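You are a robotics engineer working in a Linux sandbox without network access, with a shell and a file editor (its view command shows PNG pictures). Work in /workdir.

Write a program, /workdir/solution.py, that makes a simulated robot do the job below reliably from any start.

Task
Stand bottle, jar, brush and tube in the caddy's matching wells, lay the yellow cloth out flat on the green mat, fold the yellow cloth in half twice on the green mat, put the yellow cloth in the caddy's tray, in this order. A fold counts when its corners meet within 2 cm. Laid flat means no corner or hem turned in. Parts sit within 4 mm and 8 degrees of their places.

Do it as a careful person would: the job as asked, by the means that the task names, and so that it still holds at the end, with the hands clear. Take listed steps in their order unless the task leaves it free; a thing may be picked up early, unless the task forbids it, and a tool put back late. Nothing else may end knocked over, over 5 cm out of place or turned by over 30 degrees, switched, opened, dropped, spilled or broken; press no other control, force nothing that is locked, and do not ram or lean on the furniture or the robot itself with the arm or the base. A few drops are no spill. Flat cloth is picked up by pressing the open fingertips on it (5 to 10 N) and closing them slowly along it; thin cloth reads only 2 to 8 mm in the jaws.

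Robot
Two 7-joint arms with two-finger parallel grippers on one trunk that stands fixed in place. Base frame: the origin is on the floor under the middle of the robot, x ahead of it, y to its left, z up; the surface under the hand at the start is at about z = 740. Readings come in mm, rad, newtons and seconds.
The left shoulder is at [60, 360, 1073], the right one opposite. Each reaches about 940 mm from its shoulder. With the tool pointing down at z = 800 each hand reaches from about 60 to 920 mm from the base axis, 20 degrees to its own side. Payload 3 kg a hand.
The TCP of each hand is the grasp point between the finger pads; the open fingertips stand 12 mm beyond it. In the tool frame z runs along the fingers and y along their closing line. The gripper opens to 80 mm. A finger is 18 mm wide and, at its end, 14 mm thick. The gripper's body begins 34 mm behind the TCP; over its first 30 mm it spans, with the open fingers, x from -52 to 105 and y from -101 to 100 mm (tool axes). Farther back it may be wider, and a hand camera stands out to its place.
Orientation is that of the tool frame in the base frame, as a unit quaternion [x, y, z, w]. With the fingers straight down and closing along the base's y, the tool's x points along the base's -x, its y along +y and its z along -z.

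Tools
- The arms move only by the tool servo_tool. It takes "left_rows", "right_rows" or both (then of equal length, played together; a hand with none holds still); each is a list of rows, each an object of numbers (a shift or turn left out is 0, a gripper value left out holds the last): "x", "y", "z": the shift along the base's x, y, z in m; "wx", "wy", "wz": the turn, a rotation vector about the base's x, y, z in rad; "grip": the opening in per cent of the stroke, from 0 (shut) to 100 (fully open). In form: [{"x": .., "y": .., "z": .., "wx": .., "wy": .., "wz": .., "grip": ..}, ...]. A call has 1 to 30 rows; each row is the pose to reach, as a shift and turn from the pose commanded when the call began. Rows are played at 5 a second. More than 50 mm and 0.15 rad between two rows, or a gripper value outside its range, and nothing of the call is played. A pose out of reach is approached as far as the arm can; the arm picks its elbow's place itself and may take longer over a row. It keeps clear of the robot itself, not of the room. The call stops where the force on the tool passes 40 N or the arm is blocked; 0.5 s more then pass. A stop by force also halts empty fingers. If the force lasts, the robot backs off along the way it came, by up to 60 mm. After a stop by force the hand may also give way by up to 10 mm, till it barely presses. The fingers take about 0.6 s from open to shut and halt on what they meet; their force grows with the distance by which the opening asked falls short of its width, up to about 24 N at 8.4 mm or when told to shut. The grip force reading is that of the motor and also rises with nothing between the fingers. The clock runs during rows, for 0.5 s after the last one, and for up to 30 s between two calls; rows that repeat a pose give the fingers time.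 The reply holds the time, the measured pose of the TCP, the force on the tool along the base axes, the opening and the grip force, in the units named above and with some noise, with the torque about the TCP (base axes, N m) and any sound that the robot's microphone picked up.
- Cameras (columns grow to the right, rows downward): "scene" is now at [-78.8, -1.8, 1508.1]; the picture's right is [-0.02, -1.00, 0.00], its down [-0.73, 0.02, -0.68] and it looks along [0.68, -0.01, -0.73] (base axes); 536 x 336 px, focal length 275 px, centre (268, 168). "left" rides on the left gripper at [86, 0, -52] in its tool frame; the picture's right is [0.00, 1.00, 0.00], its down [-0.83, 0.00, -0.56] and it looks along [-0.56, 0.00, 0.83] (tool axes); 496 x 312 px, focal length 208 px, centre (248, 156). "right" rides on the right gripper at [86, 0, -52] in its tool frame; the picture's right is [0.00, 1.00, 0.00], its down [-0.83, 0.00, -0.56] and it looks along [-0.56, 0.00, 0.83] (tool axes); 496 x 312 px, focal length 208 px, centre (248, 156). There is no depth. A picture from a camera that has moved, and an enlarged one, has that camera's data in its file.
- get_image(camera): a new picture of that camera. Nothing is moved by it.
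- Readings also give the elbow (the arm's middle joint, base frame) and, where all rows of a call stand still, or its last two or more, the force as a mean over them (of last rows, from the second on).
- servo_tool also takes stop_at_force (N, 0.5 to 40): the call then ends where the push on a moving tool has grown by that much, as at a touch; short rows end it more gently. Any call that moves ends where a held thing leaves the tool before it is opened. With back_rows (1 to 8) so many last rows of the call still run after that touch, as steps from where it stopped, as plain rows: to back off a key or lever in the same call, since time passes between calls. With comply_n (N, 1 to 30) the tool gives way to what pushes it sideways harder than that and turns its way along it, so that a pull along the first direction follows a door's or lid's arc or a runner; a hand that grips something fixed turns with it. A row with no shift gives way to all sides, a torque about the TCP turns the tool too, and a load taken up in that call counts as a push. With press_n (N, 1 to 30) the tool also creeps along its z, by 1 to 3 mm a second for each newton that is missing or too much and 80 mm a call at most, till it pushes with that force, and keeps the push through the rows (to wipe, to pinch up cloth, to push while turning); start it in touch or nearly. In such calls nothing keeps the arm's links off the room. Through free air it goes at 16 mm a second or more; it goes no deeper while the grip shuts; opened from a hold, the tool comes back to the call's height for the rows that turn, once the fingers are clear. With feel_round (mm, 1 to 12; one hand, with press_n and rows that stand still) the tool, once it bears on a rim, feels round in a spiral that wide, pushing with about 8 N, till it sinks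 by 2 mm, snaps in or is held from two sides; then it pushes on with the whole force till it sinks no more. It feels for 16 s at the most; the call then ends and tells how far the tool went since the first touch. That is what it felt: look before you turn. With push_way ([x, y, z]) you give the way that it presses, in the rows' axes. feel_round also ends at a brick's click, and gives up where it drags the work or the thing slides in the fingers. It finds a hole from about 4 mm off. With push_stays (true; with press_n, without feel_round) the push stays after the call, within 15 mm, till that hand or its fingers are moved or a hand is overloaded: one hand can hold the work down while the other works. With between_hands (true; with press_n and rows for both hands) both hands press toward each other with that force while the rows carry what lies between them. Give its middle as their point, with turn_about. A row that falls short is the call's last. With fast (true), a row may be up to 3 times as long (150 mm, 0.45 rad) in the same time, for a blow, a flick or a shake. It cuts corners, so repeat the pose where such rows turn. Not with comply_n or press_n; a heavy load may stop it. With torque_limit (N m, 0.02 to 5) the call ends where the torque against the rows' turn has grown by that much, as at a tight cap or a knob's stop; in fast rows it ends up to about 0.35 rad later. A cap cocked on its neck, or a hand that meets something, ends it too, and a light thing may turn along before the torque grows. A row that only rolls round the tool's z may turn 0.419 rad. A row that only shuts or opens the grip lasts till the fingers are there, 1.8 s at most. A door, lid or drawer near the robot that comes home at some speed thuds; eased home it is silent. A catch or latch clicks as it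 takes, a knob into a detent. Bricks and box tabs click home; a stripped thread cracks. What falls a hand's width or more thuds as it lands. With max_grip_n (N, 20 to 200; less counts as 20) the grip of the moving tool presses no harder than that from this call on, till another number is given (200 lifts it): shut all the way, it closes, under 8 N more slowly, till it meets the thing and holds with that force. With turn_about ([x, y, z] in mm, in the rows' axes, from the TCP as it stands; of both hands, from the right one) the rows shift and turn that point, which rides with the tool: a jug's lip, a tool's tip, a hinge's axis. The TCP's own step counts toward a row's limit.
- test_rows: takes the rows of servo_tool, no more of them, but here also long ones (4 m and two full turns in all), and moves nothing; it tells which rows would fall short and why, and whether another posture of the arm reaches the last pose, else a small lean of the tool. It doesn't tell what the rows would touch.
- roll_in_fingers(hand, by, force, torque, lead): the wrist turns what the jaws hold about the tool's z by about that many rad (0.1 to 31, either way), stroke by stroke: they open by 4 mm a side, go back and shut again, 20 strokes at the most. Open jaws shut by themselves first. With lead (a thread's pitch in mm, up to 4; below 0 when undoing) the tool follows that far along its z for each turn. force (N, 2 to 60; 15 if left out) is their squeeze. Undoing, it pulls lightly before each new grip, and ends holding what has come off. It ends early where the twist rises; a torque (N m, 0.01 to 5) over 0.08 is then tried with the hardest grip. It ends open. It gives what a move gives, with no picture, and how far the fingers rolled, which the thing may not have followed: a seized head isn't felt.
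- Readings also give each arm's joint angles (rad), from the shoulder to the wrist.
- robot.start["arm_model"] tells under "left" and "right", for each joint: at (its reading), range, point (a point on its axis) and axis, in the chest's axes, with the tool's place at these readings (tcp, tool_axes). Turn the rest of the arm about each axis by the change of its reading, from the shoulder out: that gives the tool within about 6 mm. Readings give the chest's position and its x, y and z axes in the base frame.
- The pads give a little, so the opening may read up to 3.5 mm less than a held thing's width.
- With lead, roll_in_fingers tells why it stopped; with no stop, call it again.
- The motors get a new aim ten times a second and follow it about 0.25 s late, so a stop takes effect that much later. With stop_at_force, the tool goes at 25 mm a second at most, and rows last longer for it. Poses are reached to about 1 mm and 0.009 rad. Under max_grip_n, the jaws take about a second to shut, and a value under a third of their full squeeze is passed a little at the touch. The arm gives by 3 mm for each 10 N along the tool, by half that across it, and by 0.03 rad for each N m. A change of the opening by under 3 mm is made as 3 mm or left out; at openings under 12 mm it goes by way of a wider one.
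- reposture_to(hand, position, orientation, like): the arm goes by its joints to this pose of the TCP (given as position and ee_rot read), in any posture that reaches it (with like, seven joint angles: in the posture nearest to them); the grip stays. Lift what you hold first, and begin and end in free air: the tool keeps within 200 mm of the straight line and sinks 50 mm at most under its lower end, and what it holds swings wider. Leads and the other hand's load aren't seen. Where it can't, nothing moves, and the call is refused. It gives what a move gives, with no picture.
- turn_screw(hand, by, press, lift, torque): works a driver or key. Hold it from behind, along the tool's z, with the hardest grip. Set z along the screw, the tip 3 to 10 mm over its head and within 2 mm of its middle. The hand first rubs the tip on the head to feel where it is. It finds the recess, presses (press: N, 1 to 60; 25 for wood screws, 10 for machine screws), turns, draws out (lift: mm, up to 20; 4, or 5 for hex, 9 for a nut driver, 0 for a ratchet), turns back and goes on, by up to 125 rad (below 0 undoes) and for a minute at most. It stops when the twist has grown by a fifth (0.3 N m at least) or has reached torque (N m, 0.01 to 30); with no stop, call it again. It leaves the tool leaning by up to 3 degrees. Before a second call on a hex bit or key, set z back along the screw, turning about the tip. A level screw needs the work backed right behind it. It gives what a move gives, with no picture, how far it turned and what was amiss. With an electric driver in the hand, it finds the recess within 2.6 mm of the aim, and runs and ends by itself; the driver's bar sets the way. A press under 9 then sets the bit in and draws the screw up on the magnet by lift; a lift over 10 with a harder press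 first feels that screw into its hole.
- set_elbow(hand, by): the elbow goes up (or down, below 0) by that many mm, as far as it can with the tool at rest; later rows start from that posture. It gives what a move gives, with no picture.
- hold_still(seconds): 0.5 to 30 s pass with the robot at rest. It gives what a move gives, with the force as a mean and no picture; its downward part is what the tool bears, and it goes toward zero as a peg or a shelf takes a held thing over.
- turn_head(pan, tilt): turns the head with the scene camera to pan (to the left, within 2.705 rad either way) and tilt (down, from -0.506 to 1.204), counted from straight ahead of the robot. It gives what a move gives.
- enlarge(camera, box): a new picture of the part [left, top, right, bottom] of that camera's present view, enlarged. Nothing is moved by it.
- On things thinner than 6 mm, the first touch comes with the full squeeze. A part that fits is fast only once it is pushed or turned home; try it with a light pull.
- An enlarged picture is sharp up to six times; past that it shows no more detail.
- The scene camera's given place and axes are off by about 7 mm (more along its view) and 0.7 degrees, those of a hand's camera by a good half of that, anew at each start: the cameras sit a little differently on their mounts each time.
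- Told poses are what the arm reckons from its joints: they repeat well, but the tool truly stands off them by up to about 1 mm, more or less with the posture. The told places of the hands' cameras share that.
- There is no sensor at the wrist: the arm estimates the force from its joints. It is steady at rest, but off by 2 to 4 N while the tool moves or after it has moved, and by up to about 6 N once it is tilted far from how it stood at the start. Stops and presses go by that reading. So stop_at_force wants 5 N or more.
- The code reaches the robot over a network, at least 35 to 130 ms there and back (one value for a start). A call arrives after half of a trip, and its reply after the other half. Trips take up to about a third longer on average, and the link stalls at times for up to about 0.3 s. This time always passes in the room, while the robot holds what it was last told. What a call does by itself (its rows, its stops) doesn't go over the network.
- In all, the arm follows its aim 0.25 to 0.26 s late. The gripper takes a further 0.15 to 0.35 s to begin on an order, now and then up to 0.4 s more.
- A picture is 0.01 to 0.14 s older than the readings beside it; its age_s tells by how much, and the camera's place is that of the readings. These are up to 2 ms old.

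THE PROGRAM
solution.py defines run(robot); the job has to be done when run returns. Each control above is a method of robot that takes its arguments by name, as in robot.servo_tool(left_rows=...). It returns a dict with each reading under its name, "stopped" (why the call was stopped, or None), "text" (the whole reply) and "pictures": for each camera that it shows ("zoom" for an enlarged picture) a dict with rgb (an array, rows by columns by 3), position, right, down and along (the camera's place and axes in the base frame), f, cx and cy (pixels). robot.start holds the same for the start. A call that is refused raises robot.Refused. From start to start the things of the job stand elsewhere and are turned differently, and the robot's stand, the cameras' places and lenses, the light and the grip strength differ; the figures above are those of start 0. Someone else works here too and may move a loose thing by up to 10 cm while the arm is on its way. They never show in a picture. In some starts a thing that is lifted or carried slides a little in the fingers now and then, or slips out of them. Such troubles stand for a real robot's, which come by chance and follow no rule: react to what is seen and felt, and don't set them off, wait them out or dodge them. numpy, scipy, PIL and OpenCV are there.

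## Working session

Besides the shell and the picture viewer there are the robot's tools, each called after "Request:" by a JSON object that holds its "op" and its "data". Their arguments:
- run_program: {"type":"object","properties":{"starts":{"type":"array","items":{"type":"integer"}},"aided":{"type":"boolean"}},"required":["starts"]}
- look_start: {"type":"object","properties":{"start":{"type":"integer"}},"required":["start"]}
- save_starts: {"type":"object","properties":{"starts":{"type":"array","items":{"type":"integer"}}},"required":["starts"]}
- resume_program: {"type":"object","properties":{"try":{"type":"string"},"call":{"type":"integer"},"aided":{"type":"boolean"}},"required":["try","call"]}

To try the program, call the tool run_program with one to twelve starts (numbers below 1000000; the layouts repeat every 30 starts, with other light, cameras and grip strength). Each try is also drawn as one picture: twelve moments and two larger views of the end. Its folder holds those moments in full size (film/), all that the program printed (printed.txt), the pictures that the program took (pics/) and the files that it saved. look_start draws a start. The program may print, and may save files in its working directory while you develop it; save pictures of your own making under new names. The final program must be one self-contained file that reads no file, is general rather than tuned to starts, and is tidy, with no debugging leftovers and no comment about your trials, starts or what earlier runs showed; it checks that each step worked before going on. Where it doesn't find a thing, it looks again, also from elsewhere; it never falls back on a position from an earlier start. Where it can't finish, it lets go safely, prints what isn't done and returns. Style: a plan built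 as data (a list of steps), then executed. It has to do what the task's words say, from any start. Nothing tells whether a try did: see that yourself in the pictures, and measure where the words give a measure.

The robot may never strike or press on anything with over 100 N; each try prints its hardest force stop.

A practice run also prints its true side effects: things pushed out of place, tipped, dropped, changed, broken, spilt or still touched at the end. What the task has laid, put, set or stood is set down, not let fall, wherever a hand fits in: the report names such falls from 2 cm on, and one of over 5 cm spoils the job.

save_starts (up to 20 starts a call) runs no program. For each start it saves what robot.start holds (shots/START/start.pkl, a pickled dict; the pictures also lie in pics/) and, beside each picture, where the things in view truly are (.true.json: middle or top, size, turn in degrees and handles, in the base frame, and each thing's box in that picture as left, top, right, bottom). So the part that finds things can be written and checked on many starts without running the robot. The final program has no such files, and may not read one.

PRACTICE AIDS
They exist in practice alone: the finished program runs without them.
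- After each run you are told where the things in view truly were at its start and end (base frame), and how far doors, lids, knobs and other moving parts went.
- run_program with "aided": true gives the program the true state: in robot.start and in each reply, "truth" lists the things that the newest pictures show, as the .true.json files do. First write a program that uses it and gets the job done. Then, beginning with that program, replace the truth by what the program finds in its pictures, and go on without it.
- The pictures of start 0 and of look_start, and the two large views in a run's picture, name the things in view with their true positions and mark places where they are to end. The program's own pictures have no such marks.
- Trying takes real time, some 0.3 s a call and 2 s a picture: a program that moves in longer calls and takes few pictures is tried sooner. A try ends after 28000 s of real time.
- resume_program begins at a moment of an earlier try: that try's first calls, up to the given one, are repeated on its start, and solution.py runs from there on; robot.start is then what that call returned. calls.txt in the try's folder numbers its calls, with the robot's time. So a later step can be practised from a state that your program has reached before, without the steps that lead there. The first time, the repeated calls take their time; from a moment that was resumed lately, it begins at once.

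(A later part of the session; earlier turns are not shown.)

```bash
cd /workdir && cat src/20_see.py src/40_shape.py
```

```text
# ---------------------------------------------------------------- the things and how they look

# A tone gives the three figures of View.tones in the shade and in the light, and their spread.
GREEN = (-1.1, -0.55, -0.18), (-0.8, -0.55, -0.18), (0.75, 0.17, 0.15)
SLATE = (-0.55, -0.06, 0.08), (-0.35, -0.06, 0.08), (0.2, 0.04, 0.04)
BLUE = (-1.4, -0.3, 0.36), (-0.6, -0.44, 0.52), (0.45, 0.09, 0.09)
MILKY = (-0.9, -0.015, 0.0), (0.15, -0.01, 0.03), (0.25, 0.03, 0.03)
AMBER = (-1.6, 0.22, -0.18), (-0.85, 0.39, -0.7), (0.35, 0.06, 0.09)
CHARCOAL = (-1.9, 0.0, 0.05), (-1.0, -0.03, 0.07), (0.25, 0.045, 0.045)
RED = (-1.5, 0.85, 0.04), (-0.7, 1.0, -0.05), (0.4, 0.22, 0.1)
BRISTLE = (-2.0, 0.16, -0.17), (-1.0, 0.17, -0.18), (0.3, 0.06, 0.07)
PALE_BLUE = (-1.0, -0.28, 0.17), (0.05, -0.22, 0.15), (0.3, 0.06, 0.04)
WHITE = (-0.5, -0.03, 0.04), (0.25, -0.01, 0.03), (0.2, 0.03, 0.03)

FLOOR, RIM = 4.0, 22.0
TRAY_HALF = 108.5
CADDY_MIDDLE, CADDY_HALF = (0.0, 35.0), (110.0, 145.0)
LEAST_SCORE, GOOD_SCORE = 0.045, 0.17
ROUND = np.linspace(0, 2 * np.pi, 48, endpoint=False)


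@dataclass(frozen=True)
class Item:
    """A round thing. Heights count from its foot; its well is given in the tray's frame."""
    name: str
    parts: tuple        # (lower height, upper height, radius, tone), the most telling part first
    grip_height: float
    side_grips: tuple   # the heights at which it can be gripped while it lies
    sway: float         # let go with this tilt, it settles upright
    well: tuple
    well_radius: float
    well_score: float   # what its top scores at least when it stands in its well

    @property
    def height(self):
        return max(part[1] for part in self.parts)

    @property
    def radius(self):
        return max(part[2] for part in self.parts)

    @property
    def top(self):
        """The item with its highest part alone."""
        return replace(self, parts=(max(self.parts, key=lambda part: part[1]),))


BOTTLE = Item("bottle", ((73, 88, 10.3, BLUE), (0, 64, 18.0, MILKY)),
              62, (54, 42, 28), 0.14, (-83.0, 145.0), 21.6, 0.36)
JAR = Item("jar", ((0, 33, 21.5, AMBER), (33, 43, 22.0, CHARCOAL)),
           40, (32, 24, 16), 0.42, (-19.2, 145.0), 25.7, 0.45)
BRUSH = Item("brush", ((0, 43, 13.8, RED), (52, 78, 12.0, BRISTLE)),
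             44, (35, 24, 14), 0.14, (41.6, 145.0), 17.7, 0.42)
TUBE = Item("tube", ((0, 23, 10.7, PALE_BLUE), (23, 57, 10.7, PALE_BLUE), (57, 69, 11.0, WHITE)),
            66, (57, 46, 32, 18), 0.05, (90.6, 145.0), 14.3, 0.28)
ITEMS = (BOTTLE, JAR, BRUSH, TUBE)


def circle(centre, radius):
    return np.asarray(centre, float) + radius * np.stack([np.cos(ROUND), np.sin(ROUND), 0 * ROUND], -1)[:, :len(centre)]


@dataclass
class Body:
    """An item where it stands or lies, and how well the pictures bear that out."""
    item: Item
    foot: np.ndarray
    axis: np.ndarray
    score: float = 1.0

    def at(self, height):
        return self.foot + height * self.axis

    @property
    def middle(self):
        return self.at(self.item.height / 2)

    @property
    def tilt(self):
        return float(np.arccos(np.clip(self.axis[2], -1, 1)))

    @property
    def stands(self):
        """Whether it stands upright on the table or the caddy's floor."""
        return self.tilt < 0.01 and self.foot[2] < TABLE + (FLOOR + RIM) / 2

    @cached_property
    def outline(self):
        turn = Rotation.from_rotvec(self.tilt * np.cross(UP, towards(heading(self.axis))))
        return self.foot + turn.apply(np.vstack([circle(height * UP, radius)[::3]
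                                                 for *ends, radius, _ in self.item.parts for height in ends]))

    @property
    def bottom(self):
        return self.outline[:, 2].min() - TABLE

    def distance(self, points):
        along = (points - self.foot) @ self.axis
        aside = np.linalg.norm(np.cross(points - self.foot, self.axis), axis=-1)
        return min(np.max([aside - radius, -along, along - min(high + 9, self.item.height)], 0).min()
                   for _, high, radius, _ in self.item.parts)

    def carried(self, start, end):
        """Where it gets to in a hand that goes from one pose to the other."""
        turn = rotation(end) * rotation(start).inv()
        return Body(self.item, end[:3] + turn.apply(self.foot - start[:3]), turn.apply(self.axis))


def best_cell(score):
    """The column and row of the highest score, and that score."""
    row, column = np.unravel_index(np.argmax(score), score.shape)
    return (column, row), float(score[row, column])


def find_mat(view):
    """The frame of the mat, with u along its length to the robot's right, and its half length and width."""
    grid = Grid(Frame(np.array([700.0, 0.0]), 0.0), 800, 2.0)
    green = ndimage.binary_opening(view.sample(view.likeness(GREEN), grid.points(0)) > 0.1, np.ones((3, 3)))
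    patch = largest_patch(ndimage.binary_closing(green, np.ones((5, 5))))
    if patch.sum() * grid.cell ** 2 < 1e5:
        raise Setback("the green mat is not in sight")
    middle, size, degrees = cv2.minAreaRect(np.argwhere(patch)[:, ::-1].astype(np.float32))
    angle = np.radians(degrees) + (np.pi / 2 if size[1] > size[0] else 0)
    return Frame(grid.place(middle), angle % np.pi - np.pi), np.sort(size)[::-1] * grid.cell / 2


def find_brink(views, mat, mat_half):
    """The v of the table's edge: the clearest line between plain greys that runs before the mat."""
    steps, contrast = np.arange(-80.0, -8.0, 0.5) - mat_half[1], 0
    for view in views:
        points = mat.at(*np.meshgrid(mat.local(view.position)[0] + np.arange(-200.0, 201.0, 2.0), steps))
        tones = view.sample(view.tones, points)
        is_plain = view.shows(points) & (np.abs(tones[..., 1:]).max(2) < 0.25)
        change = np.linalg.norm(ndimage.gaussian_filter(tones, (2, 2, 0), order=(1, 0, 0)), axis=2)
        contrast += (np.minimum(change, 0.08) * ndimage.binary_erosion(is_plain, np.ones((9, 9)), border_value=1)).mean(1)
    log(" brink", steps[np.argmax(contrast)], contrast.max() * 1000, 1000 * contrast[np.abs(steps - steps[np.argmax(contrast)]) > 4].max(), 1000 * np.median(contrast))  #D
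    if contrast.max() < 2 * np.median(contrast):
        raise Setback("the table's edge is not in sight")
    return steps[np.argmax(contrast)]


def spot_caddy(view, near):
    """Roughly where the caddy's grey floor shows."""
    grid = Grid(Frame(near, 0.0), 750, 5.0)
    cell, _ = best_cell(cv2.blur(view.sample(view.likeness(SLATE), grid.points(FLOOR)), (35, 35)))
    return grid.place(cell)


def rim_lines(view, grid):
    """Thin light lines at the height of the caddy's rims."""
    points = grid.points(RIM)
    light = view.sample(np.ascontiguousarray(view.tones[..., 0]), points)
    lines = cv2.GaussianBlur(light, (0, 0), 0.6 / grid.cell) - cv2.GaussianBlur(light, (0, 0), 2.5 / grid.cell)
    return np.tanh(lines / 0.12) * ndimage.binary_erosion(view.shows(points), iterations=int(3 / grid.cell))


def caddy_rims():
    side = np.linspace(-TRAY_HALF, TRAY_HALF, 48)
    edges = [np.c_[side, np.full(48, sign * TRAY_HALF)] for sign in (-1, 1)]
    return np.vstack(edges + [edge[:, ::-1] for edge in edges] + [circle(i.well, i.well_radius) for i in ITEMS])


def turned(points, angle):
    return points @ np.array([[np.cos(angle), np.sin(angle)], [-np.sin(angle), np.cos(angle)]])


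def line_strength(lines, grid, points):
    cells = (points - grid.steps[0]) / grid.cell
    return ndimage.map_coordinates(lines, [cells[:, 1], cells[:, 0]], order=1).mean()


def climb(score, start, steps):
    simplex = np.vstack([start, start + np.diag(steps)])
    result = optimize.minimize(lambda x: -score(x), start, method="Nelder-Mead",
                               options={"initial_simplex": simplex, "xatol": 0.002, "fatol": 1e-4})
    return result.x, -result.fun


def find_caddy(view, near):
    """The frame of the caddy's tray, with v towards the wells."""
    grid, rims = Grid(Frame(near, 0.0), 400, 1.0), caddy_rims()
    lines = rim_lines(view, grid)
    broad = cv2.resize(cv2.GaussianBlur(np.maximum(lines, 0), (0, 0), 1.5), (267, 267), interpolation=cv2.INTER_AREA)
    broad -= cv2.GaussianBlur(broad, (0, 0), 3)
    guesses = []
    for angle in np.radians(np.arange(0, 360, 1.5)):
        kernel = np.zeros((141, 141), np.float32)
        cells = np.round(turned(rims, angle) / 3 + 70).astype(int)
        np.add.at(kernel, (cells[:, 1], cells[:, 0]), 1.0)
        cell, score = best_cell(cv2.filter2D(broad, -1, kernel, borderType=cv2.BORDER_CONSTANT))
        guesses.append((score, 3.0 * cell[0] - 399, 3.0 * cell[1] - 399, angle))
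    fits = [climb(lambda x: line_strength(lines, grid, turned(rims, x[2]) + x[:2]), np.array(guess[1:]), [1.5, 1.5, 0.01])
            for guess in sorted(guesses)[-6:]]
    (u, v, angle), strength = max(fits, key=lambda fit: fit[1])
    log("caddy", u, v, angle, strength)  #D
    if strength < 0.17:
        raise Setback("the caddy is not in sight")
    return Frame(grid.frame.at(u, v), wrapped(angle))


def find_well(view, item, caddy, bodies):
    """The middle of the item's well, from the rims around it that the bodies leave in sight."""
    for body in bodies:
        view.hide(body.outline)
    grid = Grid(Frame(caddy.at(*item.well), caddy.angle), 130, 0.5)
    lines = rim_lines(view, grid)
    rims = caddy_rims() - item.well
    rims = rims[np.linalg.norm(rims, axis=1) < 105]
    shown = view.shows(grid.frame.at(*rims.T[:, None], RIM)).mean()
    start = max((np.array([u, v, 0.0]) for u in range(-8, 9) for v in range(-8, 9)),
                key=lambda x: line_strength(lines, grid, rims + x[:2]))
    fit, strength = climb(lambda x: line_strength(lines, grid, turned(rims, x[2]) + x[:2]), start, [0.5, 0.5, 0.01])
    log("well", item.name, fit, strength, shown)  #D
    if strength < 0.42 * shown:
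        raise Setback(f"the well of the {item.name} is not where it was")
    return grid.frame.at(*fit[:2], FLOOR)


class Finder:
    """Finds an item in pictures by its tones and edges. A guess is the item's middle followed by its axis."""

    def __init__(self, item, views):
        self.item, self.views = item, views
        self.fits = [[np.minimum(1.5 * view.likeness(tone), 1) * (1 - view.hidden) for *_, tone in item.parts]
                     for view in views]
        self.faces, edges = [], []
        ring = circle(np.zeros(3), 1.0)
        for low, high, radius, _ in item.parts:
            face = [(radius * way + h * UP, way) for way in ring[[-8, -4, 0, 4, 8]] for h in np.linspace(low + 2, high - 2, 5)]
            edges += [(radius * way + h * UP, way, 0 * UP) for way in ring[12::24] for h in np.arange(low + 2, high, 6)]
            for end, outward in ((0, -UP), (item.height, UP)):
                if end in (low, high):
                    face += [(share * radius * way + end * UP, outward * 2 * radius / (high - low))
                             for way in ring[::6] for share in (0.45, 0.85)]
                    edges += [(radius * way + end * UP, way, outward) for way in ring[::3]]
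            self.faces.append(np.swapaxes(face, 0, 1))
        self.edges = np.swapaxes(edges, 0, 1)

    def anywhere(self, near, half):
        """The item as it stands or lies about that place."""
        rng = np.random.default_rng(0)
        low, high, *_ = self.item.parts[0]
        peaks, axes = self._peaks(near, half), unit(rng.normal(size=(6000, 3)))
        middles = (rng.choice(peaks, len(axes), p=[0.6, 0.25, 0.15]) + axes * (self.item.height - low - high) / 2
                   + rng.normal(size=axes.shape) * self.item.radius / 2.5)
        free = self._improve(np.c_[middles, axes], [5, 5, 5, 0.25, 0.25, 0.25])
        guesses = [self._upright_guesses(near, 160), self._upright_guesses(peaks[0], 30), np.r_[free.middle, UP]]
        upright = self._improve(np.vstack(guesses), [4, 4, 4, 0, 0, 0])
        log(" found", self.item.name, free.middle, round(np.degrees(free.tilt)), round(np.degrees(heading(free.axis))), free.score, "up", upright.foot, upright.score / free.score, true(self.item.name))  #D
        return upright if upright.score > 0.88 * free.score else free

    def standing(self, foot):
        """The item, to a millimetre, by its edges alone, if it stands within a centimetre of that foot."""
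        grid = Grid(Frame(foot, 0.0), 10, 0.4)
        middles = grid.points(foot[2] - TABLE + self.item.height / 2).reshape(-1, 3)
        contrast = self._shares(np.c_[middles, np.tile(UP, (len(middles), 1))])[-1]
        cell, _ = best_cell(ndimage.gaussian_filter(contrast.reshape(len(grid.steps), -1), 1.5))
        body = Body(self.item, grid.place(cell, foot[2] - TABLE), UP)
        log(" stands", self.item.name, body.middle, self._scores(np.r_[body.middle, UP][None])[0], true(self.item.name))  #D
        return replace(body, score=self._scores(np.r_[body.middle, UP][None])[0])

    def fills(self, well):
        """Whether the item shows upright in that well."""
        log(" fills", self.item.name, self._scores(self._upright_guesses(well, 5, 1.0)).max(), true(self.item.name))  #D
        return self._scores(self._upright_guesses(well, 5, 1.0)).max() > self.item.well_score

    def _upright_guesses(self, near, half, cell=5.0):
        middles = Grid(Frame(near, 0.0), half, cell).points(FLOOR + self.item.height / 2).reshape(-1, 3)
        return np.c_[middles, np.tile(UP, (len(middles), 1))]

    def _peaks(self, near, half):
        """The three places in the room where all pictures show most of the first part's tone."""
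        grid, heights = Grid(Frame(near, 0.0), half, 4.0), np.arange(8, 112, 6)
        room = np.array([cv2.GaussianBlur(sum(view.sample(fits[0], grid.points(height))
                                              for view, fits in zip(self.views, self.fits)), (0, 0), self.item.parts[0][2] / 8)
                         for height in heights])
        peaks = np.argwhere(room == ndimage.maximum_filter(room, 9))
        peaks = peaks[np.argsort(-room[tuple(peaks.T)])[:3]]
        return grid.place(peaks[:, :0:-1], heights[peaks[:, 0]])

    def _improve(self, guesses, spread):
        """Varies the best guesses less and less; gives the body of the very best one."""
        rng = np.random.default_rng(0)
        for share in 0.75 ** np.arange(10):
            best = guesses[np.argsort(-self._scores(guesses))[:24]]
            guesses = np.vstack([best, np.repeat(best, 20, 0) + share * rng.normal(0, spread, (20 * len(best), 6))])
            guesses[:, 3:] = unit(guesses[:, 3:])
        scores = self._scores(guesses)
        middle, axis = guesses[np.argmax(scores)].reshape(2, 3)
        return Body(self.item, middle - self.item.height / 2 * axis, axis, scores.max())

    def _scores(self, guesses):
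        middles, axes = guesses[:, :3], guesses[:, 3:]
        telling, *others, edges = self._shares(guesses)
        bottoms = (middles[:, 2] - TABLE - np.abs(axes[:, 2]) * self.item.height / 2
                   - np.hypot(axes[:, 0], axes[:, 1]) * self.item.radius)
        resting = np.exp(-np.abs(bottoms - np.clip(bottoms, -6, RIM + 4)) / 20)
        return (telling + 0.2) ** 0.7 * np.prod(np.add(others, 0.2), 0) ** 0.5 * edges ** 1.5 * resting

    def _shares(self, guesses):
        sums = sum(self._evidence(view, fits, guesses[:, :3], guesses[:, 3:]) for view, fits in zip(self.views, self.fits))
        return sums[:, 0] / (sums[:, 1] + 1e-6)

    def _evidence(self, view, fits, middles, axes):
        """For each part's tone and for the edges: what speaks for each guess in one picture, and how much could."""
        feet, eye = (middles - self.item.height / 2 * axes)[:, None], unit(view.position - middles)
        side = unit(np.cross(axes, eye))
        frames = np.stack([np.cross(side, axes), side, axes], 1)
        facing = (frames @ eye[..., None])[..., 0]
        evidence = []
        for (points, normals), fit in zip(self.faces, fits):
            weights, points = np.maximum(facing @ normals.T, 0), feet + points @ frames
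            evidence.append((weights * view.sample(fit, points), weights * (0.3 + 0.7 * view.shows(points))))
        points, sideways, endways = self.edges
        weights, points = (facing @ sideways.T) * (facing @ endways.T) <= 0, feet + points @ frames
        step = max(1.0, 1.3 * np.linalg.norm(view.position - middles[0]) / view.focal) * unit(sideways + endways) @ frames
        change = (view.sample(view.tones, points + step) - view.sample(view.tones, points - step)) * [1, 2, 2]
        contrast, shown = np.minimum(np.linalg.norm(change, axis=-1), 1) ** 0.5, view.shows(points)
        evidence.append((weights * shown * contrast, weights * (0.3 + 0.7 * shown)))
        return np.array([np.sum(pair, -1) for pair in evidence])


# ---------------------------------------------------------------- the cloth's outline

SIDE = 292.0
HEM_INSET, CORNER_INSET = 4.0, 21.5
SIDEWAYS = {LEFT: -1.0, RIGHT: 1.0}


def across(direction):
    return np.cross(UP, direction)


@dataclass
class Pinch:
    """Where the jaws close on the cloth, the way out of it from there, and how the hand stands for that."""
    point: np.ndarray
    outward: np.ndarray
    opening: float
    yaw: float
    lean: float = 0.0

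    def pose(self, height, point=None):
        return pose(level(self.point if point is None else point, TABLE + height), self.yaw, self.lean, self.yaw)


def astride(hand, edge, corner, deeper=0.0, slant=np.pi / 4):
    """The pinch across a corner. The edge is a frame with u from its left corner to its right one."""
    sideways = SIDEWAYS[hand] * edge.u
    outward = np.sin(slant) * sideways - np.cos(slant) * edge.v
    yaw = heading(np.sin(slant) * edge.v - np.cos(slant) * sideways)
    return Pinch(corner + (CORNER_INSET + deeper) * (edge.v - sideways), outward, 40.0 + deeper, yaw, 0.12)


class Silhouette:
    """The yellow cloth as one picture shows it, redrawn on the table."""

    def __init__(self, view, near, half=520, cell=1.0, height=2.0):
        self.grid, self.height = Grid(Frame(near, 0.0), half, cell), height
        points = self.grid.points(height)
        red, blue = view.tones[..., 1], view.tones[..., 2]
        yellow = view.sample(np.where(red < 0.55, red - blue, 0) * (1 - view.hidden), points) > 0.6
        self.mask = ndimage.binary_fill_holes(largest_patch(ndimage.binary_opening(yellow, np.ones((3, 3)))))
        self.area = self.mask.sum() * cell ** 2
        if self.area < 400:
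            raise Setback("the cloth is not in sight")
        contours, _ = cv2.findContours(self.mask.astype(np.uint8), cv2.RETR_EXTERNAL, cv2.CHAIN_APPROX_NONE)
        cells = max(contours, key=len)[:, 0]
        self.outline = self.grid.place(cells, height)
        self.is_border = ndimage.binary_erosion(view.shows(points), iterations=4)[cells[:, 1], cells[:, 0]]
        self.inside = points[self.mask]
        self.middle = self.inside.mean(0)

    def covers(self, points):
        cells = (self.grid.frame.local(points) - self.grid.steps[0]) / self.grid.cell
        return ndimage.map_coordinates(self.mask, [cells[..., 1], cells[..., 0]], order=0)

    def tip(self, direction):
        """The point of the outline that lies farthest that way."""
        index = np.argmax(self.outline @ direction)
        if not self.is_border[index]:
            raise Setback("the end of the cloth is out of sight")
        return self.outline[index]

    def corner(self, outward, sideways):
        """Where the two edges that face these ways meet, from their last centimetres."""
        tip = self.tip(outward + sideways)
        along, aside = (self.outline - tip) @ outward, (self.outline - tip) @ sideways
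        front = along[(aside < -6) & (aside > -36) & (along > -25) & self.is_border]
        side = aside[(along < -6) & (along > -36) & (aside > -25) & self.is_border]
        if min(len(front), len(side)) < 5:
            raise Setback("a corner of the cloth is out of shape")
        return tip + np.percentile(front, 60) * outward + np.percentile(side, 60) * sideways

    def sharpness(self, points):
        """How much of the ground around each point is bare: a half on an edge, three quarters on a corner."""
        disc = np.vstack([circle(np.zeros(3), radius) for radius in (8, 16, 24, 32)])
        return 1 - self.covers(points[:, None] + disc).mean(1)

    def hem_pinches(self, opening=42.0, offset=66.0):
        """Pinches on the outline, some way clockwise from its tips; first those by sharp tips near the right arm."""
        sharpness = ndimage.gaussian_filter1d(self.sharpness(self.outline), 2, mode="wrap")
        peaks = sharpness == ndimage.maximum_filter1d(sharpness, int(60 / self.grid.cell), mode="wrap")
        ranked = []
        for index in np.flatnonzero(peaks):
            onward = np.roll(self.outline, -index, 0)
            stretch = onward[:1 + np.argmax(np.linalg.norm(onward - self.outline[index], axis=1) > offset)]
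            ring = circle(stretch[-1], 22)
            if len(stretch) > 20 and 0.2 < self.covers(ring).mean() < 0.8:
                outward = unit(stretch[-1] - ring[self.covers(ring)].mean(0))
                bend = np.abs((stretch - stretch[0]) @ across(unit(stretch[-1] - stretch[0]))).max()
                pinch = Pinch(stretch[-1] - HEM_INSET * outward, outward, opening, heading(outward) % np.pi - np.pi / 2)
                ranked.append((sharpness[index] - bend / 150 - apart(pinch.point, SHOULDER[RIGHT]) / 1500, pinch))
        return [pinch for _, pinch in sorted(ranked, key=lambda entry: -entry[0])]

    def inner_pinches(self, opening=42.0):
        """Pinches well within the outline, in all directions; first those near the right arm."""
        depth = ndimage.distance_transform_edt(self.mask)[self.mask] * self.grid.cell
        points = self.inside[depth > min(25, depth.max() - 5)]
        points = points[np.argsort(np.linalg.norm(points - SHOULDER[RIGHT], axis=1))[::len(points) // 6 + 1]]
        return [Pinch(point, across(towards(yaw)), opening, yaw)
                for point in points for yaw in bearing(RIGHT, point) + np.array([0.0, 0.8, -0.8, 1.6])]

    def corner_pinch(self, tip, opening, overlap):
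        """A pinch astride the tip, as near to it as each finger finds so much cloth to stand on."""
        outward = unit(tip - self.inside[np.linalg.norm(self.inside - tip, axis=1) < 55].mean(0))
        sideways = np.arange(-45.0, 46.0)
        for depth in np.arange(20, opening / 2 + overlap + 16):
            chord = sideways[self.covers(tip - depth * outward + sideways[:, None] * across(outward))]
            if len(chord) >= opening + 2 * overlap:
                break
        middle = np.clip(chord.mean(), -8, 8) if len(chord) else 0.0
        return Pinch(tip - depth * outward + middle * across(outward), outward, opening, heading(-outward))

    def quadrilateral(self):
        """The corners, counterclockwise, in which four straight lines along the outline meet."""
        outline = self.outline[:, :2]
        corners = cv2.boxPoints(cv2.minAreaRect(outline.astype(np.float32))).astype(float)
        corners = corners[np.argsort([heading(corner - self.middle[:2]) for corner in corners])]
        for reach in (30, 10):
            lines = []
            for a, b in zip(corners, np.roll(corners, -1, 0)):
                along, off = turned(outline - a, -heading(b - a)).T
                near = outline[(np.abs(along / apart(a, b) - 0.5) < 0.36) & (np.abs(off) < reach)]
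                if len(near) < 20:
                    raise Setback("the cloth has no four straight edges")
                dx, dy, x, y = cv2.fitLine(near.astype(np.float32), cv2.DIST_HUBER, 0, 0.01, 0.01).ravel()
                lines.append(np.cross([x, y, 1], [x + dx, y + dy, 1]))
            meetings = np.cross(np.roll(lines, 1, 0), lines)
            corners = meetings[:, :2] / meetings[:, 2:]
        return np.c_[corners, np.full(4, TABLE + self.height)]

    def strays(self, corners):
        """How far the outline strays from the quadrilateral."""
        polygon = corners[:, :2].astype(np.float32)
        return max(abs(cv2.pointPolygonTest(polygon, (float(x), float(y)), True)) for x, y, _ in self.outline[::3])

    def gaps(self, corners):
        """How far the outline stays from each corner."""
        return np.linalg.norm(self.outline - corners[:, None], axis=2).min(1)
```

```bash
cd /workdir && cat src/50_hold.py
```

```text
# ---------------------------------------------------------------- holding the cloth

AHEAD, LEFTWARD = towards(0.0), towards(np.pi / 2)
SINGLE_PLEAT = 2.8
STROKE_PRESS, STROKE_LIFT, STROKE_OPENING, ANCHOR_SINK = 6.0, 0.5, 44.0, 4.0


def edge_between(corners):
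    return Frame(corners[LEFT], heading(corners[RIGHT] - corners[LEFT]))


def middle_between(corners):
    return Frame((corners[LEFT] + corners[RIGHT]) / 2, edge_between(corners).angle)


def abreast(frame, span, profile):
    """Ways for both hands, on either side of the frame's origin, through (v, height) pairs."""
    return {hand: [frame.at(SIDEWAYS[hand] * span / 2, v, height) for v, height in profile] for hand in HANDS}


def arc(start, end, height):
    """Stations from one frame to another."""
    turn = wrapped(end.angle - start.angle)
    return [(Frame(start.origin + t * (end.origin - start.origin), start.angle + t * turn), height)
            for t in np.linspace(0, 1, 7)]


class Holding:
    """Pinches the cloth up from the table, carries it and lets it go."""

    def __init__(self, bench):
        self.bench, self.arms, self.cameras = bench, bench.arms, bench.cameras
        self.held = {}

    def look(self, hand, near, half, cell=1.0):
        view = self.cameras.look(hand)
        true_cloth(self.bench.mat, sys._getframe(1).f_code.co_name.strip("<>"))  #D
        return Silhouette(view, near, half, cell)

    def fitted(self, hand, pinch, beside=None, origin=None):
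        """The pinch, turned and leant as little as it takes to get there from the origin, clear of all; or None."""
        changes = [(askew, lean) for askew in (0.0, 0.25, -0.25, 0.5, -0.5)
                   for lean in (pinch.lean, 0.0, 0.12, -0.12, 0.24, -0.24, 0.33, -0.36, -0.5)]
        way = [pinch.point] if origin is None else np.linspace(pinch.point, origin, 6)
        for askew, lean in sorted(changes, key=lambda change: 1.5 * abs(change[0]) + abs(change[1] - pinch.lean)):
            for yaw in yaw_choices(hand, pinch.point, pinch.yaw + askew):
                choice = replace(pinch, yaw=yaw, lean=lean)
                if all(self._is_feasible(hand, replace(choice, point=point), beside) for point in way):
                    return choice
        return None

    def _is_feasible(self, hand, pinch, beside):
        body, fingers = hand_points(pinch.pose(14), pinch.opening)
        return (within_reach(hand, pinch.pose(14), 4) and self.bench.room(np.vstack([body, fingers])) > 8
                and self.bench.mat.local(pinch.point)[1] > -self.bench.mat_half[1]
                and (beside is None or min(gap_between({hand: pinch.pose(h), OTHER[hand]: beside}) for h in (14, 62)) > 12))

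    def pinch(self, pinches, press=10.0):
        """Presses the open fingertips on the cloth and closes them along it. Gives the hands that caught nothing."""
        self._press(pinches, press)
        return self._shut(pinches, press)

    def _slide_outer_fingers(self, pinches, widths, press):
        rows = {hand: [dict(zip("xyz", map(float, (width - self.arms.width(hand)) / 2000 * p.outward)),
                            grip=float(100 * width / STROKE)) for width in widths(p)] for hand, p in pinches.items()}
        self.arms.play(rows, press_n=press)

    def _press(self, pinches, press):
        openings = {hand: p.opening for hand, p in pinches.items()}
        self.arms.move({hand: p.pose(42) for hand, p in pinches.items()}, step=20, opening=openings)
        self.arms.move({hand: p.pose(22) for hand, p in pinches.items()}, step=5, stop_at_force=15, may_stop=True)
        self.arms.jaws({hand: [opening] * 6 for hand, opening in openings.items()}, press_n=press)

    def _shut(self, pinches, press):
        zs = [self.arms.height(hand) for hand in pinches]  #D
        self.arms.jaws({hand: [0, 0] for hand in pinches}, press_n=press, max_grip_n=20)
        self.arms.shift(pinches, 10 * UP, step=5, may_stop=True)
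        self.arms.jaws({hand: [0, 0] for hand in pinches}, max_grip_n=200)
        self.cameras.look("scene"); true_cloth(self.bench.mat, "pinched")  #D
        for z, (hand, p) in zip(zs, pinches.items()): log(" pinch", hand, self.arms.readings["time"], self.bench.mat.local(p.point), p.opening, "lean", p.lean, "z", z, "w", self.arms.width(hand), self.arms.squeeze(hand), "OK" if self.arms.holds(hand) else "MISS")  #D
        self.held.update({hand: p for hand, p in pinches.items() if self.arms.holds(hand)})
        return [hand for hand in pinches if hand not in self.held]

    def stroke(self, hand, line, start, end, anchors):
        """One hand holds the cloth down at one of the anchors, while the other strokes along a frame's u."""
        outward = SIDEWAYS[hand] * line.u
        ends = (Pinch(line.at(u, 0), line.v, STROKE_OPENING, heading(-outward)) for u in np.linspace(end, start, 12)[:6])
        last = next(filter(None, (self.fitted(hand, pinch, origin=line.at(start, 0)) for pinch in ends)), None)
        if last is None:
            log(" no stroke", hand)  #D
            return
        first = replace(last, point=line.at(start, 0))
        anchor = self._anchor(OTHER[hand], anchors, heading(outward), first.pose(22))
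        log(" stroke", hand, self.bench.mat.local(first.point), self.bench.mat.local(last.point), round(abs(end - start)), round(first.lean, 2), anchor is not None and self.bench.mat.local(anchor), anchor is not None and anchor[3:5] * 10)  #D
        if anchor is None:
            return
        poses, openings = {hand: first.pose(22), OTHER[hand]: anchor}, {hand: STROKE_OPENING, OTHER[hand]: 0}
        self.bench.travel({h: shifted(p, 25 * UP) for h, p in poses.items()}, openings)
        self.arms.move(poses, step=8, stop_at_force=15, may_stop=True)
        self.arms.jaws({h: [opening] * 6 for h, opening in openings.items()}, press_n=STROKE_PRESS)
        self.arms.shift([OTHER[hand]], -ANCHOR_SINK * UP, may_stop=True)
        self.arms.shift([hand], last.point - first.point + STROKE_LIFT * UP, step=8, stop_at_force=22, may_stop=True)
        log("  stroked", *[(self.bench.mat.local(self.arms.position(h)).round().tolist(), round(float(self.arms.height(h)), 1), self.arms.force(h).tolist()) for h in poses])  #D
        self.arms.shift(HANDS, 40 * UP, step=20)
        self.cameras.look("scene"); true_cloth(self.bench.mat, "stroked")  #D

    def _anchor(self, hand, points, yaw, beside):
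        """The pose of a hand whose shut fingers hold down one of the points, clear of the other hand; or None."""
        for point, lean, turn in product(points, (0.2, 0.36), (0.0, 0.4, -0.4)):
            for choice in yaw_choices(hand, point, yaw + turn):
                with suppress(Setback):
                    p = reaching(hand, pose(level(point, TABLE + 22), choice, lean, yaw))
                    if (np.hypot(*p[3:5]) < 0.55 and gap_between({hand: p, OTHER[hand]: beside}) > 12
                            and self.bench.room(np.vstack(hand_points(shifted(p, -8 * UP), 0))) > 8):
                        return p
        return None

    def take_tip(self, hand, near, direction):
        """Pinches astride the tip that points that way, further in after each miss."""
        pinch = Pinch(near, direction, STROKE, heading(-direction))
        for attempt in range(3):
            for height, half in ((150, 200), (70, 90))[min(attempt, 1):]:
                self.bench.travel({hand: reaching(hand, pinch.pose(height))})
                cloth = self.look(hand, pinch.point, half)
                pinch = cloth.corner_pinch(cloth.tip(direction), 40 + 6 * attempt, 10 + 3 * attempt)
                log(" tip", self.bench.mat.local(pinch.point), round(np.degrees(heading(pinch.outward))), round(apart(pinch.point, self.arms.position(OTHER[hand]))))  #D
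                pinch = self.fitted(hand, pinch, beside=self.arms.pose(OTHER[hand]))
                if pinch is None:
                    raise Setback("a tip of the cloth lies out of reach")
            if not self.pinch({hand: pinch}):
                return
        raise Setback("a tip of the cloth could not be pinched up")

    def fitted_together(self, pinches):
        pinches = dict(pinches)
        for hand in pinches:
            beside = pinches[OTHER[hand]].pose(14) if OTHER[hand] in pinches else self.arms.pose(OTHER[hand])
            pinches[hand] = self.fitted(hand, pinches[hand], beside)
            if pinches[hand] is None:
                raise Setback("the cloth lies out of reach")
        return pinches

    def take_edge(self, corners):
        """Hovers over both corners of an edge, aims anew from there and pinches across them; again after a miss."""
        edge = edge_between(corners)
        pinches = {hand: astride(hand, edge, corner) for hand, corner in corners.items()}
        for attempt in range(4):
            hovering = {hand: reaching(hand, p.pose(62)) for hand, p in self.fitted_together(pinches).items()}
            self.bench.travel(hovering, dict.fromkeys(pinches, 60))
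            aimed = {}
            for hand, pinch in pinches.items():
                corner = self.look(hand, pinch.point + 30 * pinch.outward, 70, 0.5).corner(-edge.v, SIDEWAYS[hand] * edge.u)
                aimed[hand] = astride(hand, edge, corner, 3 * attempt)
                if apart(aimed[hand].point, pinch.point) > 35:
                    raise Setback("the cloth is no longer where it lay")
            pinches = {hand: aimed[hand] for hand in self.pinch(self.fitted_together(aimed))}
            if not pinches:
                return
        raise Setback("the cloth could not be pinched up")

    def holding_pose(self, hand, point):
        return reaching(hand, self.held[hand].pose(point[2] - TABLE, point))

    def carry(self, ways, step=40.0):
        """Leads the holding hands through points."""
        self.arms.move({hand: [self.holding_pose(hand, point) for point in way] for hand, way in ways.items()},
                       step=step, gently=True)
        self.check_hold()

    def check_hold(self):
        if not all(self.arms.holds(hand) for hand in self.held):
            raise Setback("the cloth slipped out of the fingers")

    def lead(self, stations, span, step=35.0):
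        """Leads the edge that both hands hold through stations: each a frame at the edge's middle and a height."""
        paths = {hand: [] for hand in HANDS}
        for edge, height in stations:
            for hand, (point,) in abreast(edge, span, [(0, height)]).items():
                held, aim = self.held[hand], astride(hand, edge, point, slant=0.58)
                held.yaw, held.lean, held.outward = held.yaw + wrapped(aim.yaw - held.yaw), aim.lean, aim.outward
                paths[hand].append(self.holding_pose(hand, point))
        self.arms.move(paths, step=step, gently=True)
        self.check_hold()

    def swing_round(self, frame):
        """Lifts the edge that both hands hold and swings it round till it lies along the frame's u."""
        edge = middle_between({hand: self.arms.position(hand) for hand in HANDS})
        self.lead(arc(Frame(edge.at(0, 50), edge.angle), frame, 300), np.clip(self.arms.span(), 185, 220))

    def stretch(self, most):
        """Draws the right hand away from the left till the cloth is taut, and gives their distance."""
        away = unit(level(self.arms.position(RIGHT) - self.arms.position(LEFT), 0))
        farthest = reaching(RIGHT, shifted(self.arms.pose(RIGHT), (most - self.arms.span()) * away))
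        self.arms.move({RIGHT: farthest}, step=5, stop_at_force=6, may_stop=True)
        log(" stretch", self.arms.readings["time"], self.arms.span())  #D
        self.check_hold()
        return self.arms.span()

    def flick(self, ways):
        """Goes through the points row by row, quickly and without turning the hands, so that the cloth swings."""
        samples = {}
        for hand, way in ways.items():
            farthest = max(way, key=lambda point: apart(point, SHOULDER[hand]))
            samples[hand] = [np.r_[point, self.holding_pose(hand, farthest)[3:]] for point in way]
        self.arms.move({hand: poses[0] for hand, poses in samples.items()}, step=25, gently=True)
        self.arms.rest(2.0)
        self.cameras.look("scene"); true_cloth(self.bench.mat, "preflick"); swing_test(self, samples)  #D
        self.arms.follow(samples, fast=True)
        self.check_hold()

    def unpinch(self, hands=HANDS, press=6.0):
        """Sets the fingertips down and spreads the pleats out flat again, outwards, as the jaws open."""
        pinches = {hand: self.held.pop(hand) for hand in hands}
        self.arms.jaws({hand: [0] * 6 for hand in hands}, press_n=press)
        self._slide_outer_fingers(pinches, lambda p: np.linspace(13, min(p.opening + 4, STROKE), 8), press)
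        self.arms.shift(hands, 45 * UP, step=15)

    def release(self, *hands):
        self.arms.jaws(dict.fromkeys(hands, 24))
        self.held = {hand: pinch for hand, pinch in self.held.items() if hand not in hands}

    def let_go(self):
        """Puts down on the mat what the hands still hold, and takes them aside."""
        self.held = {hand: pinch for hand, pinch in self.held.items() if self.arms.holds(hand)}
        if self.held and not all(self._is_low_over_mat(hand) for hand in self.held):
            self._bring_over_mat(RIGHT if RIGHT in self.held else LEFT)
        if self.held:
            hands = list(self.held)
            with suppress(Setback):
                self.arms.shift(hands, (min(map(self.arms.height, hands)) - 30) * -UP, step=5, stop_at_force=10)
            self.release(*hands)
            self._rise(hands)
        self.bench.park(*HANDS)

    def _rise(self, hands):
        """Goes straight up, so that cloth which clings to a finger falls back where it lay."""
        with suppress(Setback):
            self.arms.move({hand: reaching(hand, shifted(self.arms.pose(hand), 330 * UP)) for hand in hands}, dwell=4)

    def _is_low_over_mat(self, hand):
        return self.arms.height(hand) < 70 and self.bench.is_over_mat(self.arms.position(hand))

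    def _bring_over_mat(self, hand):
        mat = self.bench.mat
        if OTHER[hand] in self.held:
            self.release(OTHER[hand])
        with suppress(Setback):
            self.bench.park(OTHER[hand])
        for attempt in range(3):
            with suppress(Setback):
                self.held[hand].lean = 0.0
                self.carry({hand: [level(self.arms.position(hand), TABLE + 380 - 60 * attempt), mat.at(-130, 50, 330)]})
                self.carry({hand: [mat.at(-150, 10, 200), mat.at(-190, -90, 50)]})
            if self._is_low_over_mat(hand) or not self.arms.holds(hand):
                return
```

```bash
cd /workdir && cat src/60_flat.py
```

```text
# ---------------------------------------------------------------- laying the cloth out flat

# Ways of the hands across the mat, as (v, height).
FLICK = [(-70, 300), (5, 300), (80, 300), (60, 290), (20, 170), (-30, 125), (-70, 90), (-105, 55)]
OVER_THE_EDGE = [(-235, 290), (-235, 110)]
ACROSS_AND_BACK = [(-215, 75), (-150, 55), (0, 70), (70, 65), (45, 90), (-10, 65), (-40, 22)]
MOST_THROWS = 5
LEAST_LACK = 8.0


class Spreading(Holding):
    """All edges are laid towards the mat's near side, with the left hand at the caddy's end."""

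    def __init__(self, bench):
        super().__init__(bench)
        self.cloth = None
        self.throws, self.last = 0, None

    def lane(self, u):
        return Frame(self.bench.mat.at(u, 0), self.bench.mat.angle)

    def survey(self):
        """Looks for the cloth from above the mat, and from further along it where it does not show whole."""
        mat, sights = self.bench.mat, []
        self.bench.park(LEFT) if self.arms.span() > 320 else self.bench.park(*HANDS)
        for u, v in ((-130, -150), (-330, -150), (70, -120), (-130, -20), (-330, 0)):
            self.bench.travel({RIGHT: reaching(RIGHT, pose(mat.at(u, v, 330), mat.angle + np.pi / 2))})
            self.arms.unwind(RIGHT)
            with suppress(Setback):
                rough = Silhouette(self.cameras.look(RIGHT), mat.origin, 700)
                margins = rough.outline + 30 * unit(rough.outline - rough.middle)
                sights.append(Silhouette(self.cameras.look(RIGHT, margins), rough.middle, 300))
                if sights[-1].is_border.all():
                    break
        if not sights:
            raise Setback("the cloth is not in sight")
        self.cloth = max(sights, key=lambda cloth: (cloth.is_border.all(), cloth.area))
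        true_cloth(mat, "survey"); shape(self)  #D
        return self.cloth

    def edge(self, outward):
        """The tips at both ends of the edge that faces that way, each for its hand."""
        outline = self.cloth.outline
        return {hand: outline[np.argmax(outline @ (outward + SIDEWAYS[hand] * across(outward)))] for hand in HANDS}

    def is_whole(self, tips):
        """Whether the tips are the clean corners of a straight edge of full length."""
        edge = edge_between(tips)
        try:
            self.fitted_together({hand: astride(hand, edge, tip) for hand, tip in tips.items()})
            corners = np.array([self.cloth.corner(-edge.v, SIDEWAYS[hand] * edge.u) for hand in HANDS])
        except Setback:
            return False
        line = np.linspace(*corners, 15)[2:-2]
        is_straight = self.cloth.covers(line + 24 * edge.v).all() and not self.cloth.covers(line - 26 * edge.v).any()
        if self.cloth.area > 0.85 * SIDE ** 2:
            with suppress(Setback):
                square = self.cloth.quadrilateral()
                nearest = np.argmin(np.linalg.norm(square - corners[:, None], axis=2), axis=1)
                log(" square gaps", self.cloth.gaps(square[nearest]))  #D
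                if self.cloth.gaps(square[nearest]).max() > 14:
                    return False
        log(" whole", apart(*corners), self.cloth.gaps(corners), is_straight)  #D
        return is_straight and -48 < apart(*corners) - SIDE < 25 and self.cloth.gaps(corners).max() < 11

    def take_hem(self):
        """Pinches up the hem at some way from a corner, if it can where the cloth lies single."""
        choices = self.cloth.hem_pinches() + self.cloth.inner_pinches()
        pinches = list(islice(filter(None, (self.fitted(RIGHT, pinch) for pinch in choices)), 5))
        for number, pinch in enumerate(pinches):
            for deeper in (0, 18):
                pinch = replace(pinch, point=pinch.point - deeper * pinch.outward)
                self.bench.travel({RIGHT: reaching(RIGHT, pinch.pose(80))}, {RIGHT: pinch.opening})
                if not self.pinch({RIGHT: pinch}):
                    if self.arms.width(RIGHT) < SINGLE_PLEAT or number >= min(3, len(pinches) - 1):
                        return
                    self.release(RIGHT)
                    break
        raise Setback("the cloth could not be pinched up")

    def trail_lowest_corner(self):
        """Lets the cloth hang from the right hand and draws its lowest corner out on the mat."""
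        start, top = self.arms.position(RIGHT), self.bench.mat.at(-242, 42, 420)
        self.held[RIGHT].lean = 0.0
        self.carry({RIGHT: [level(start, TABLE + 300), level(start, TABLE + 420)]})
        self.held[RIGHT].yaw = np.pi / 2
        self.carry({RIGHT: [top]})
        self.arms.rest(1.0)
        self.cameras.look("scene"); true_cloth(self.bench.mat, "hang")  #D
        self.carry({RIGHT: [top - way * LEFTWARD - drop * UP for way, drop in ((0, 60), (15, 105), (130, 205), (295, 290))]})
        return top - 60 * LEFTWARD

    def trail_next_corner(self):
        """Draws the cloth away from the robot between both hands, so that a corner next to the left one trails."""
        lane = Frame(self.bench.mat.at(-276, -136) + 170 * LEFTWARD, heading(-LEFTWARD))
        self.held[LEFT].yaw, self.held[LEFT].lean = -np.pi / 2, 0.0
        self.carry({hand: [self.arms.position(hand) + rise * UP, lane.at(u, 40, 300)]
                    for hand, rise, u in ((LEFT, 150, 0), (RIGHT, 60, 250))})
        span = self.stretch(420) - 10
        self.cameras.look("scene"); true_cloth(self.bench.mat, "curtain")  #D
        self.carry({hand: [lane.at(u, v, height) for v, height in ((0, 260), (30, 200), (160, 140))]
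                    for hand, u in ((LEFT, 0), (RIGHT, span))})
        self.held[LEFT].lean = 0.45
        self.carry({LEFT: [lane.at(0, 262, 48)], RIGHT: [lane.at(span, 262, 25)]})
        self.release(RIGHT)
        return lane.at(170, 90)

    def find_an_edge(self):
        """Ends with two neighbouring corners of the crumpled cloth in the hands."""
        self.take_hem()
        self.take_tip(LEFT, self.trail_lowest_corner(), LEFTWARD)
        self.take_tip(RIGHT, self.trail_next_corner(), -AHEAD)

    def hang(self, frame):
        """Lets the cloth hang taut between the hands, and gives their distance."""
        self.swing_round(frame)
        return self.stretch(280) - 6

    def trail_side(self):
        """Draws the held edge towards the caddy, so that the side at the right hand trails along the near side."""
        mat = self.bench.mat

        def station(u, turn, span):
            return Frame(mat.at(u, -138) - span / 2 * towards(mat.angle - turn), mat.angle - turn)

        span = self.hang(station(80, 0.7, 230))
        self.arms.rest(1.0)
        self.cameras.look("scene"); true_cloth(self.bench.mat, "preside")  #D
        self.lead([(station(u, turn, span), height)
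                   for u, turn, height in ((55, 0.75, 240), (-60, 1.1, 130), (-165, 1.5, 45), (-208, 1.62, 20))], span, 25)
        self.unpinch()

    def throw_flat(self, tips):
        """Takes an edge, swings the opposite one out and lets the cloth settle."""
        lane = self.lane(-125)
        self.take_edge(tips)
        span = self.hang(Frame(lane.at(0, -50), lane.angle))
        self.flick(abreast(lane, span, FLICK))
        self.carry(abreast(lane, span, [(-122, 20)]), step=20)
        self.unpinch()

    def turn_over(self, tips):
        """Draws the cloth up over the table's edge with its other face on top, and lays the held end back on it."""
        lane = self.lane(-130)
        self.take_edge(tips)
        span = self.hang(Frame(lane.at(0, -120), lane.angle))
        self.carry(abreast(lane, span, OVER_THE_EDGE))
        self.carry(abreast(lane, span, ACROSS_AND_BACK), step=25)
        self.unpinch()

    def smooth_across(self, outward, shares):
        """Strokes the cloth out along lines that run like the edge which faces that way, wherever it is too narrow."""
        edge, cloth = edge_between(self.edge(outward)), self.cloth
        extent, steps = edge.local(cloth.outline)[:, 1].max(), np.arange(-80.0, SIDE + 80)
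        for share in shares:
            line = Frame(edge.at(0, 38 + share * (extent - 76)), edge.angle)
            tracks = [steps[cloth.covers(line.at(steps, v))] for v in (-26, 0, 26)]
            left, right = np.array([track[[0, -1]] for track in tracks if len(track) > 100]).T
            lack = SIDE - (right - left).min()
            log(" line", share, left, right, lack)  #D
            if lack > LEAST_LACK:
                for hand, here, there in ((LEFT, left, right), (RIGHT, right, left)):
                    sign = SIDEWAYS[hand]
                    start = sign * ((sign * here).min() - 60)
                    end = sign * min((sign * here).max() + lack + 4, (sign * here).min() + 60)
                    anchors = [line.at(there[1] + sign * inset, v) for v in (0, -40, -80) for inset in (35, 65, 95, 125)]
                    with suppress(Setback):
                        self.stroke(hand, line, start, end, [p for p in anchors if cloth.covers(circle(p, 15)).all()])

    def smooth(self):
        log("ACT iron")  #D
        self.bench.park(RIGHT)
        self.smooth_across(-self.bench.mat.v, (0, 0.5, 1))
        self.smooth_across(-self.bench.mat.u, (0,))

    def spread(self):
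        log("ACT spread")  #D
        self.find_an_edge()
        self.trail_side()
        self.throws = 0

    def throw_near_edge(self):
        log("ACT near")  #D
        self.throw_flat(self.edge(-self.bench.mat.v))

    def throw_side(self):
        log("ACT side")  #D
        self.throw_flat(self.edge(-self.bench.mat.u))

    def throw_turned_over(self):
        """Brings the far corners near with their other face on top, where they can be stroked out."""
        log("ACT flip")  #D
        self.turn_over(self.edge(-self.bench.mat.v))
        self.survey()
        self.bench.park(RIGHT)
        self.smooth_across(-self.bench.mat.v, (0,))
        self.survey()
        self.throw_near_edge()

    def has_far_corner_turned_in(self):
        with suppress(Setback):
            return self.cloth.gaps(self.corners(self.cloth)[2:]).max() > 13
        return True

    def next_move(self):
        """What brings the cloth nearer to lying flat, from how it lies and what was done last."""
        openness = self.cloth.area / SIDE ** 2
        if self.last in (self.throw_near_edge, self.throw_side, self.throw_turned_over) and openness > 0.7:
            return self.smooth
        if self.throws >= MOST_THROWS:
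            return self.spread
        if self.last == self.smooth and openness > 0.8:
            is_stuck = self.has_far_corner_turned_in() and self.throws % 2
            return self.throw_turned_over if is_stuck else self.throw_side
        if openness > 0.4 and self.is_whole(self.edge(-self.bench.mat.v)):
            return self.throw_near_edge
        return self.spread

    def lay_out(self):
        move, self.last = self.next_move(), None
        self.throws += 1 if move != self.smooth else 0
        move()
        self.last = move

    def corners(self, cloth):
        """The corners, from the near one at the caddy's end on, counterclockwise."""
        corners = cloth.quadrilateral()
        return np.roll(corners, -np.argmin(corners @ (self.bench.mat.u + self.bench.mat.v)), 0)

    def expect(self, length, width, slack):
        """Looks whether the cloth lies on the mat as a rectangle of that size, and gives its corners."""
        corners = self.survey().quadrilateral()
        sides = np.sort(np.linalg.norm(corners - np.roll(corners, 1, 0), axis=1))
        if np.abs(sides - [width, width, length, length]).max() > slack:
            raise Setback(f"the sides of the cloth measure {', '.join(f'{side:.0f}' for side in sides)} mm")
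        if self.cloth.strays(corners) > slack - 2:
            raise Setback("a hem of the cloth is out of line")
        if not self.bench.is_over_mat(corners, 12):
            raise Setback("the cloth does not lie wholly on the mat")
        return corners

    def check_flat(self):
        corners = self.expect(SIDE, SIDE, 16)
        tips = np.array([self.cloth.tip(corner - self.cloth.middle) for corner in corners])
        gaps, sharpness = self.cloth.gaps(corners), self.cloth.sharpness(tips)
        log(" sharp", sharpness * 100)  #D
        if ((gaps > 15) | (sharpness < np.where(gaps > 9, 0.66, 0.645))).any():
            raise Setback("a corner of the cloth is turned in")
        if self.cloth.area < 0.97 * SIDE ** 2:
            raise Setback("the cloth lies in pleats")
```

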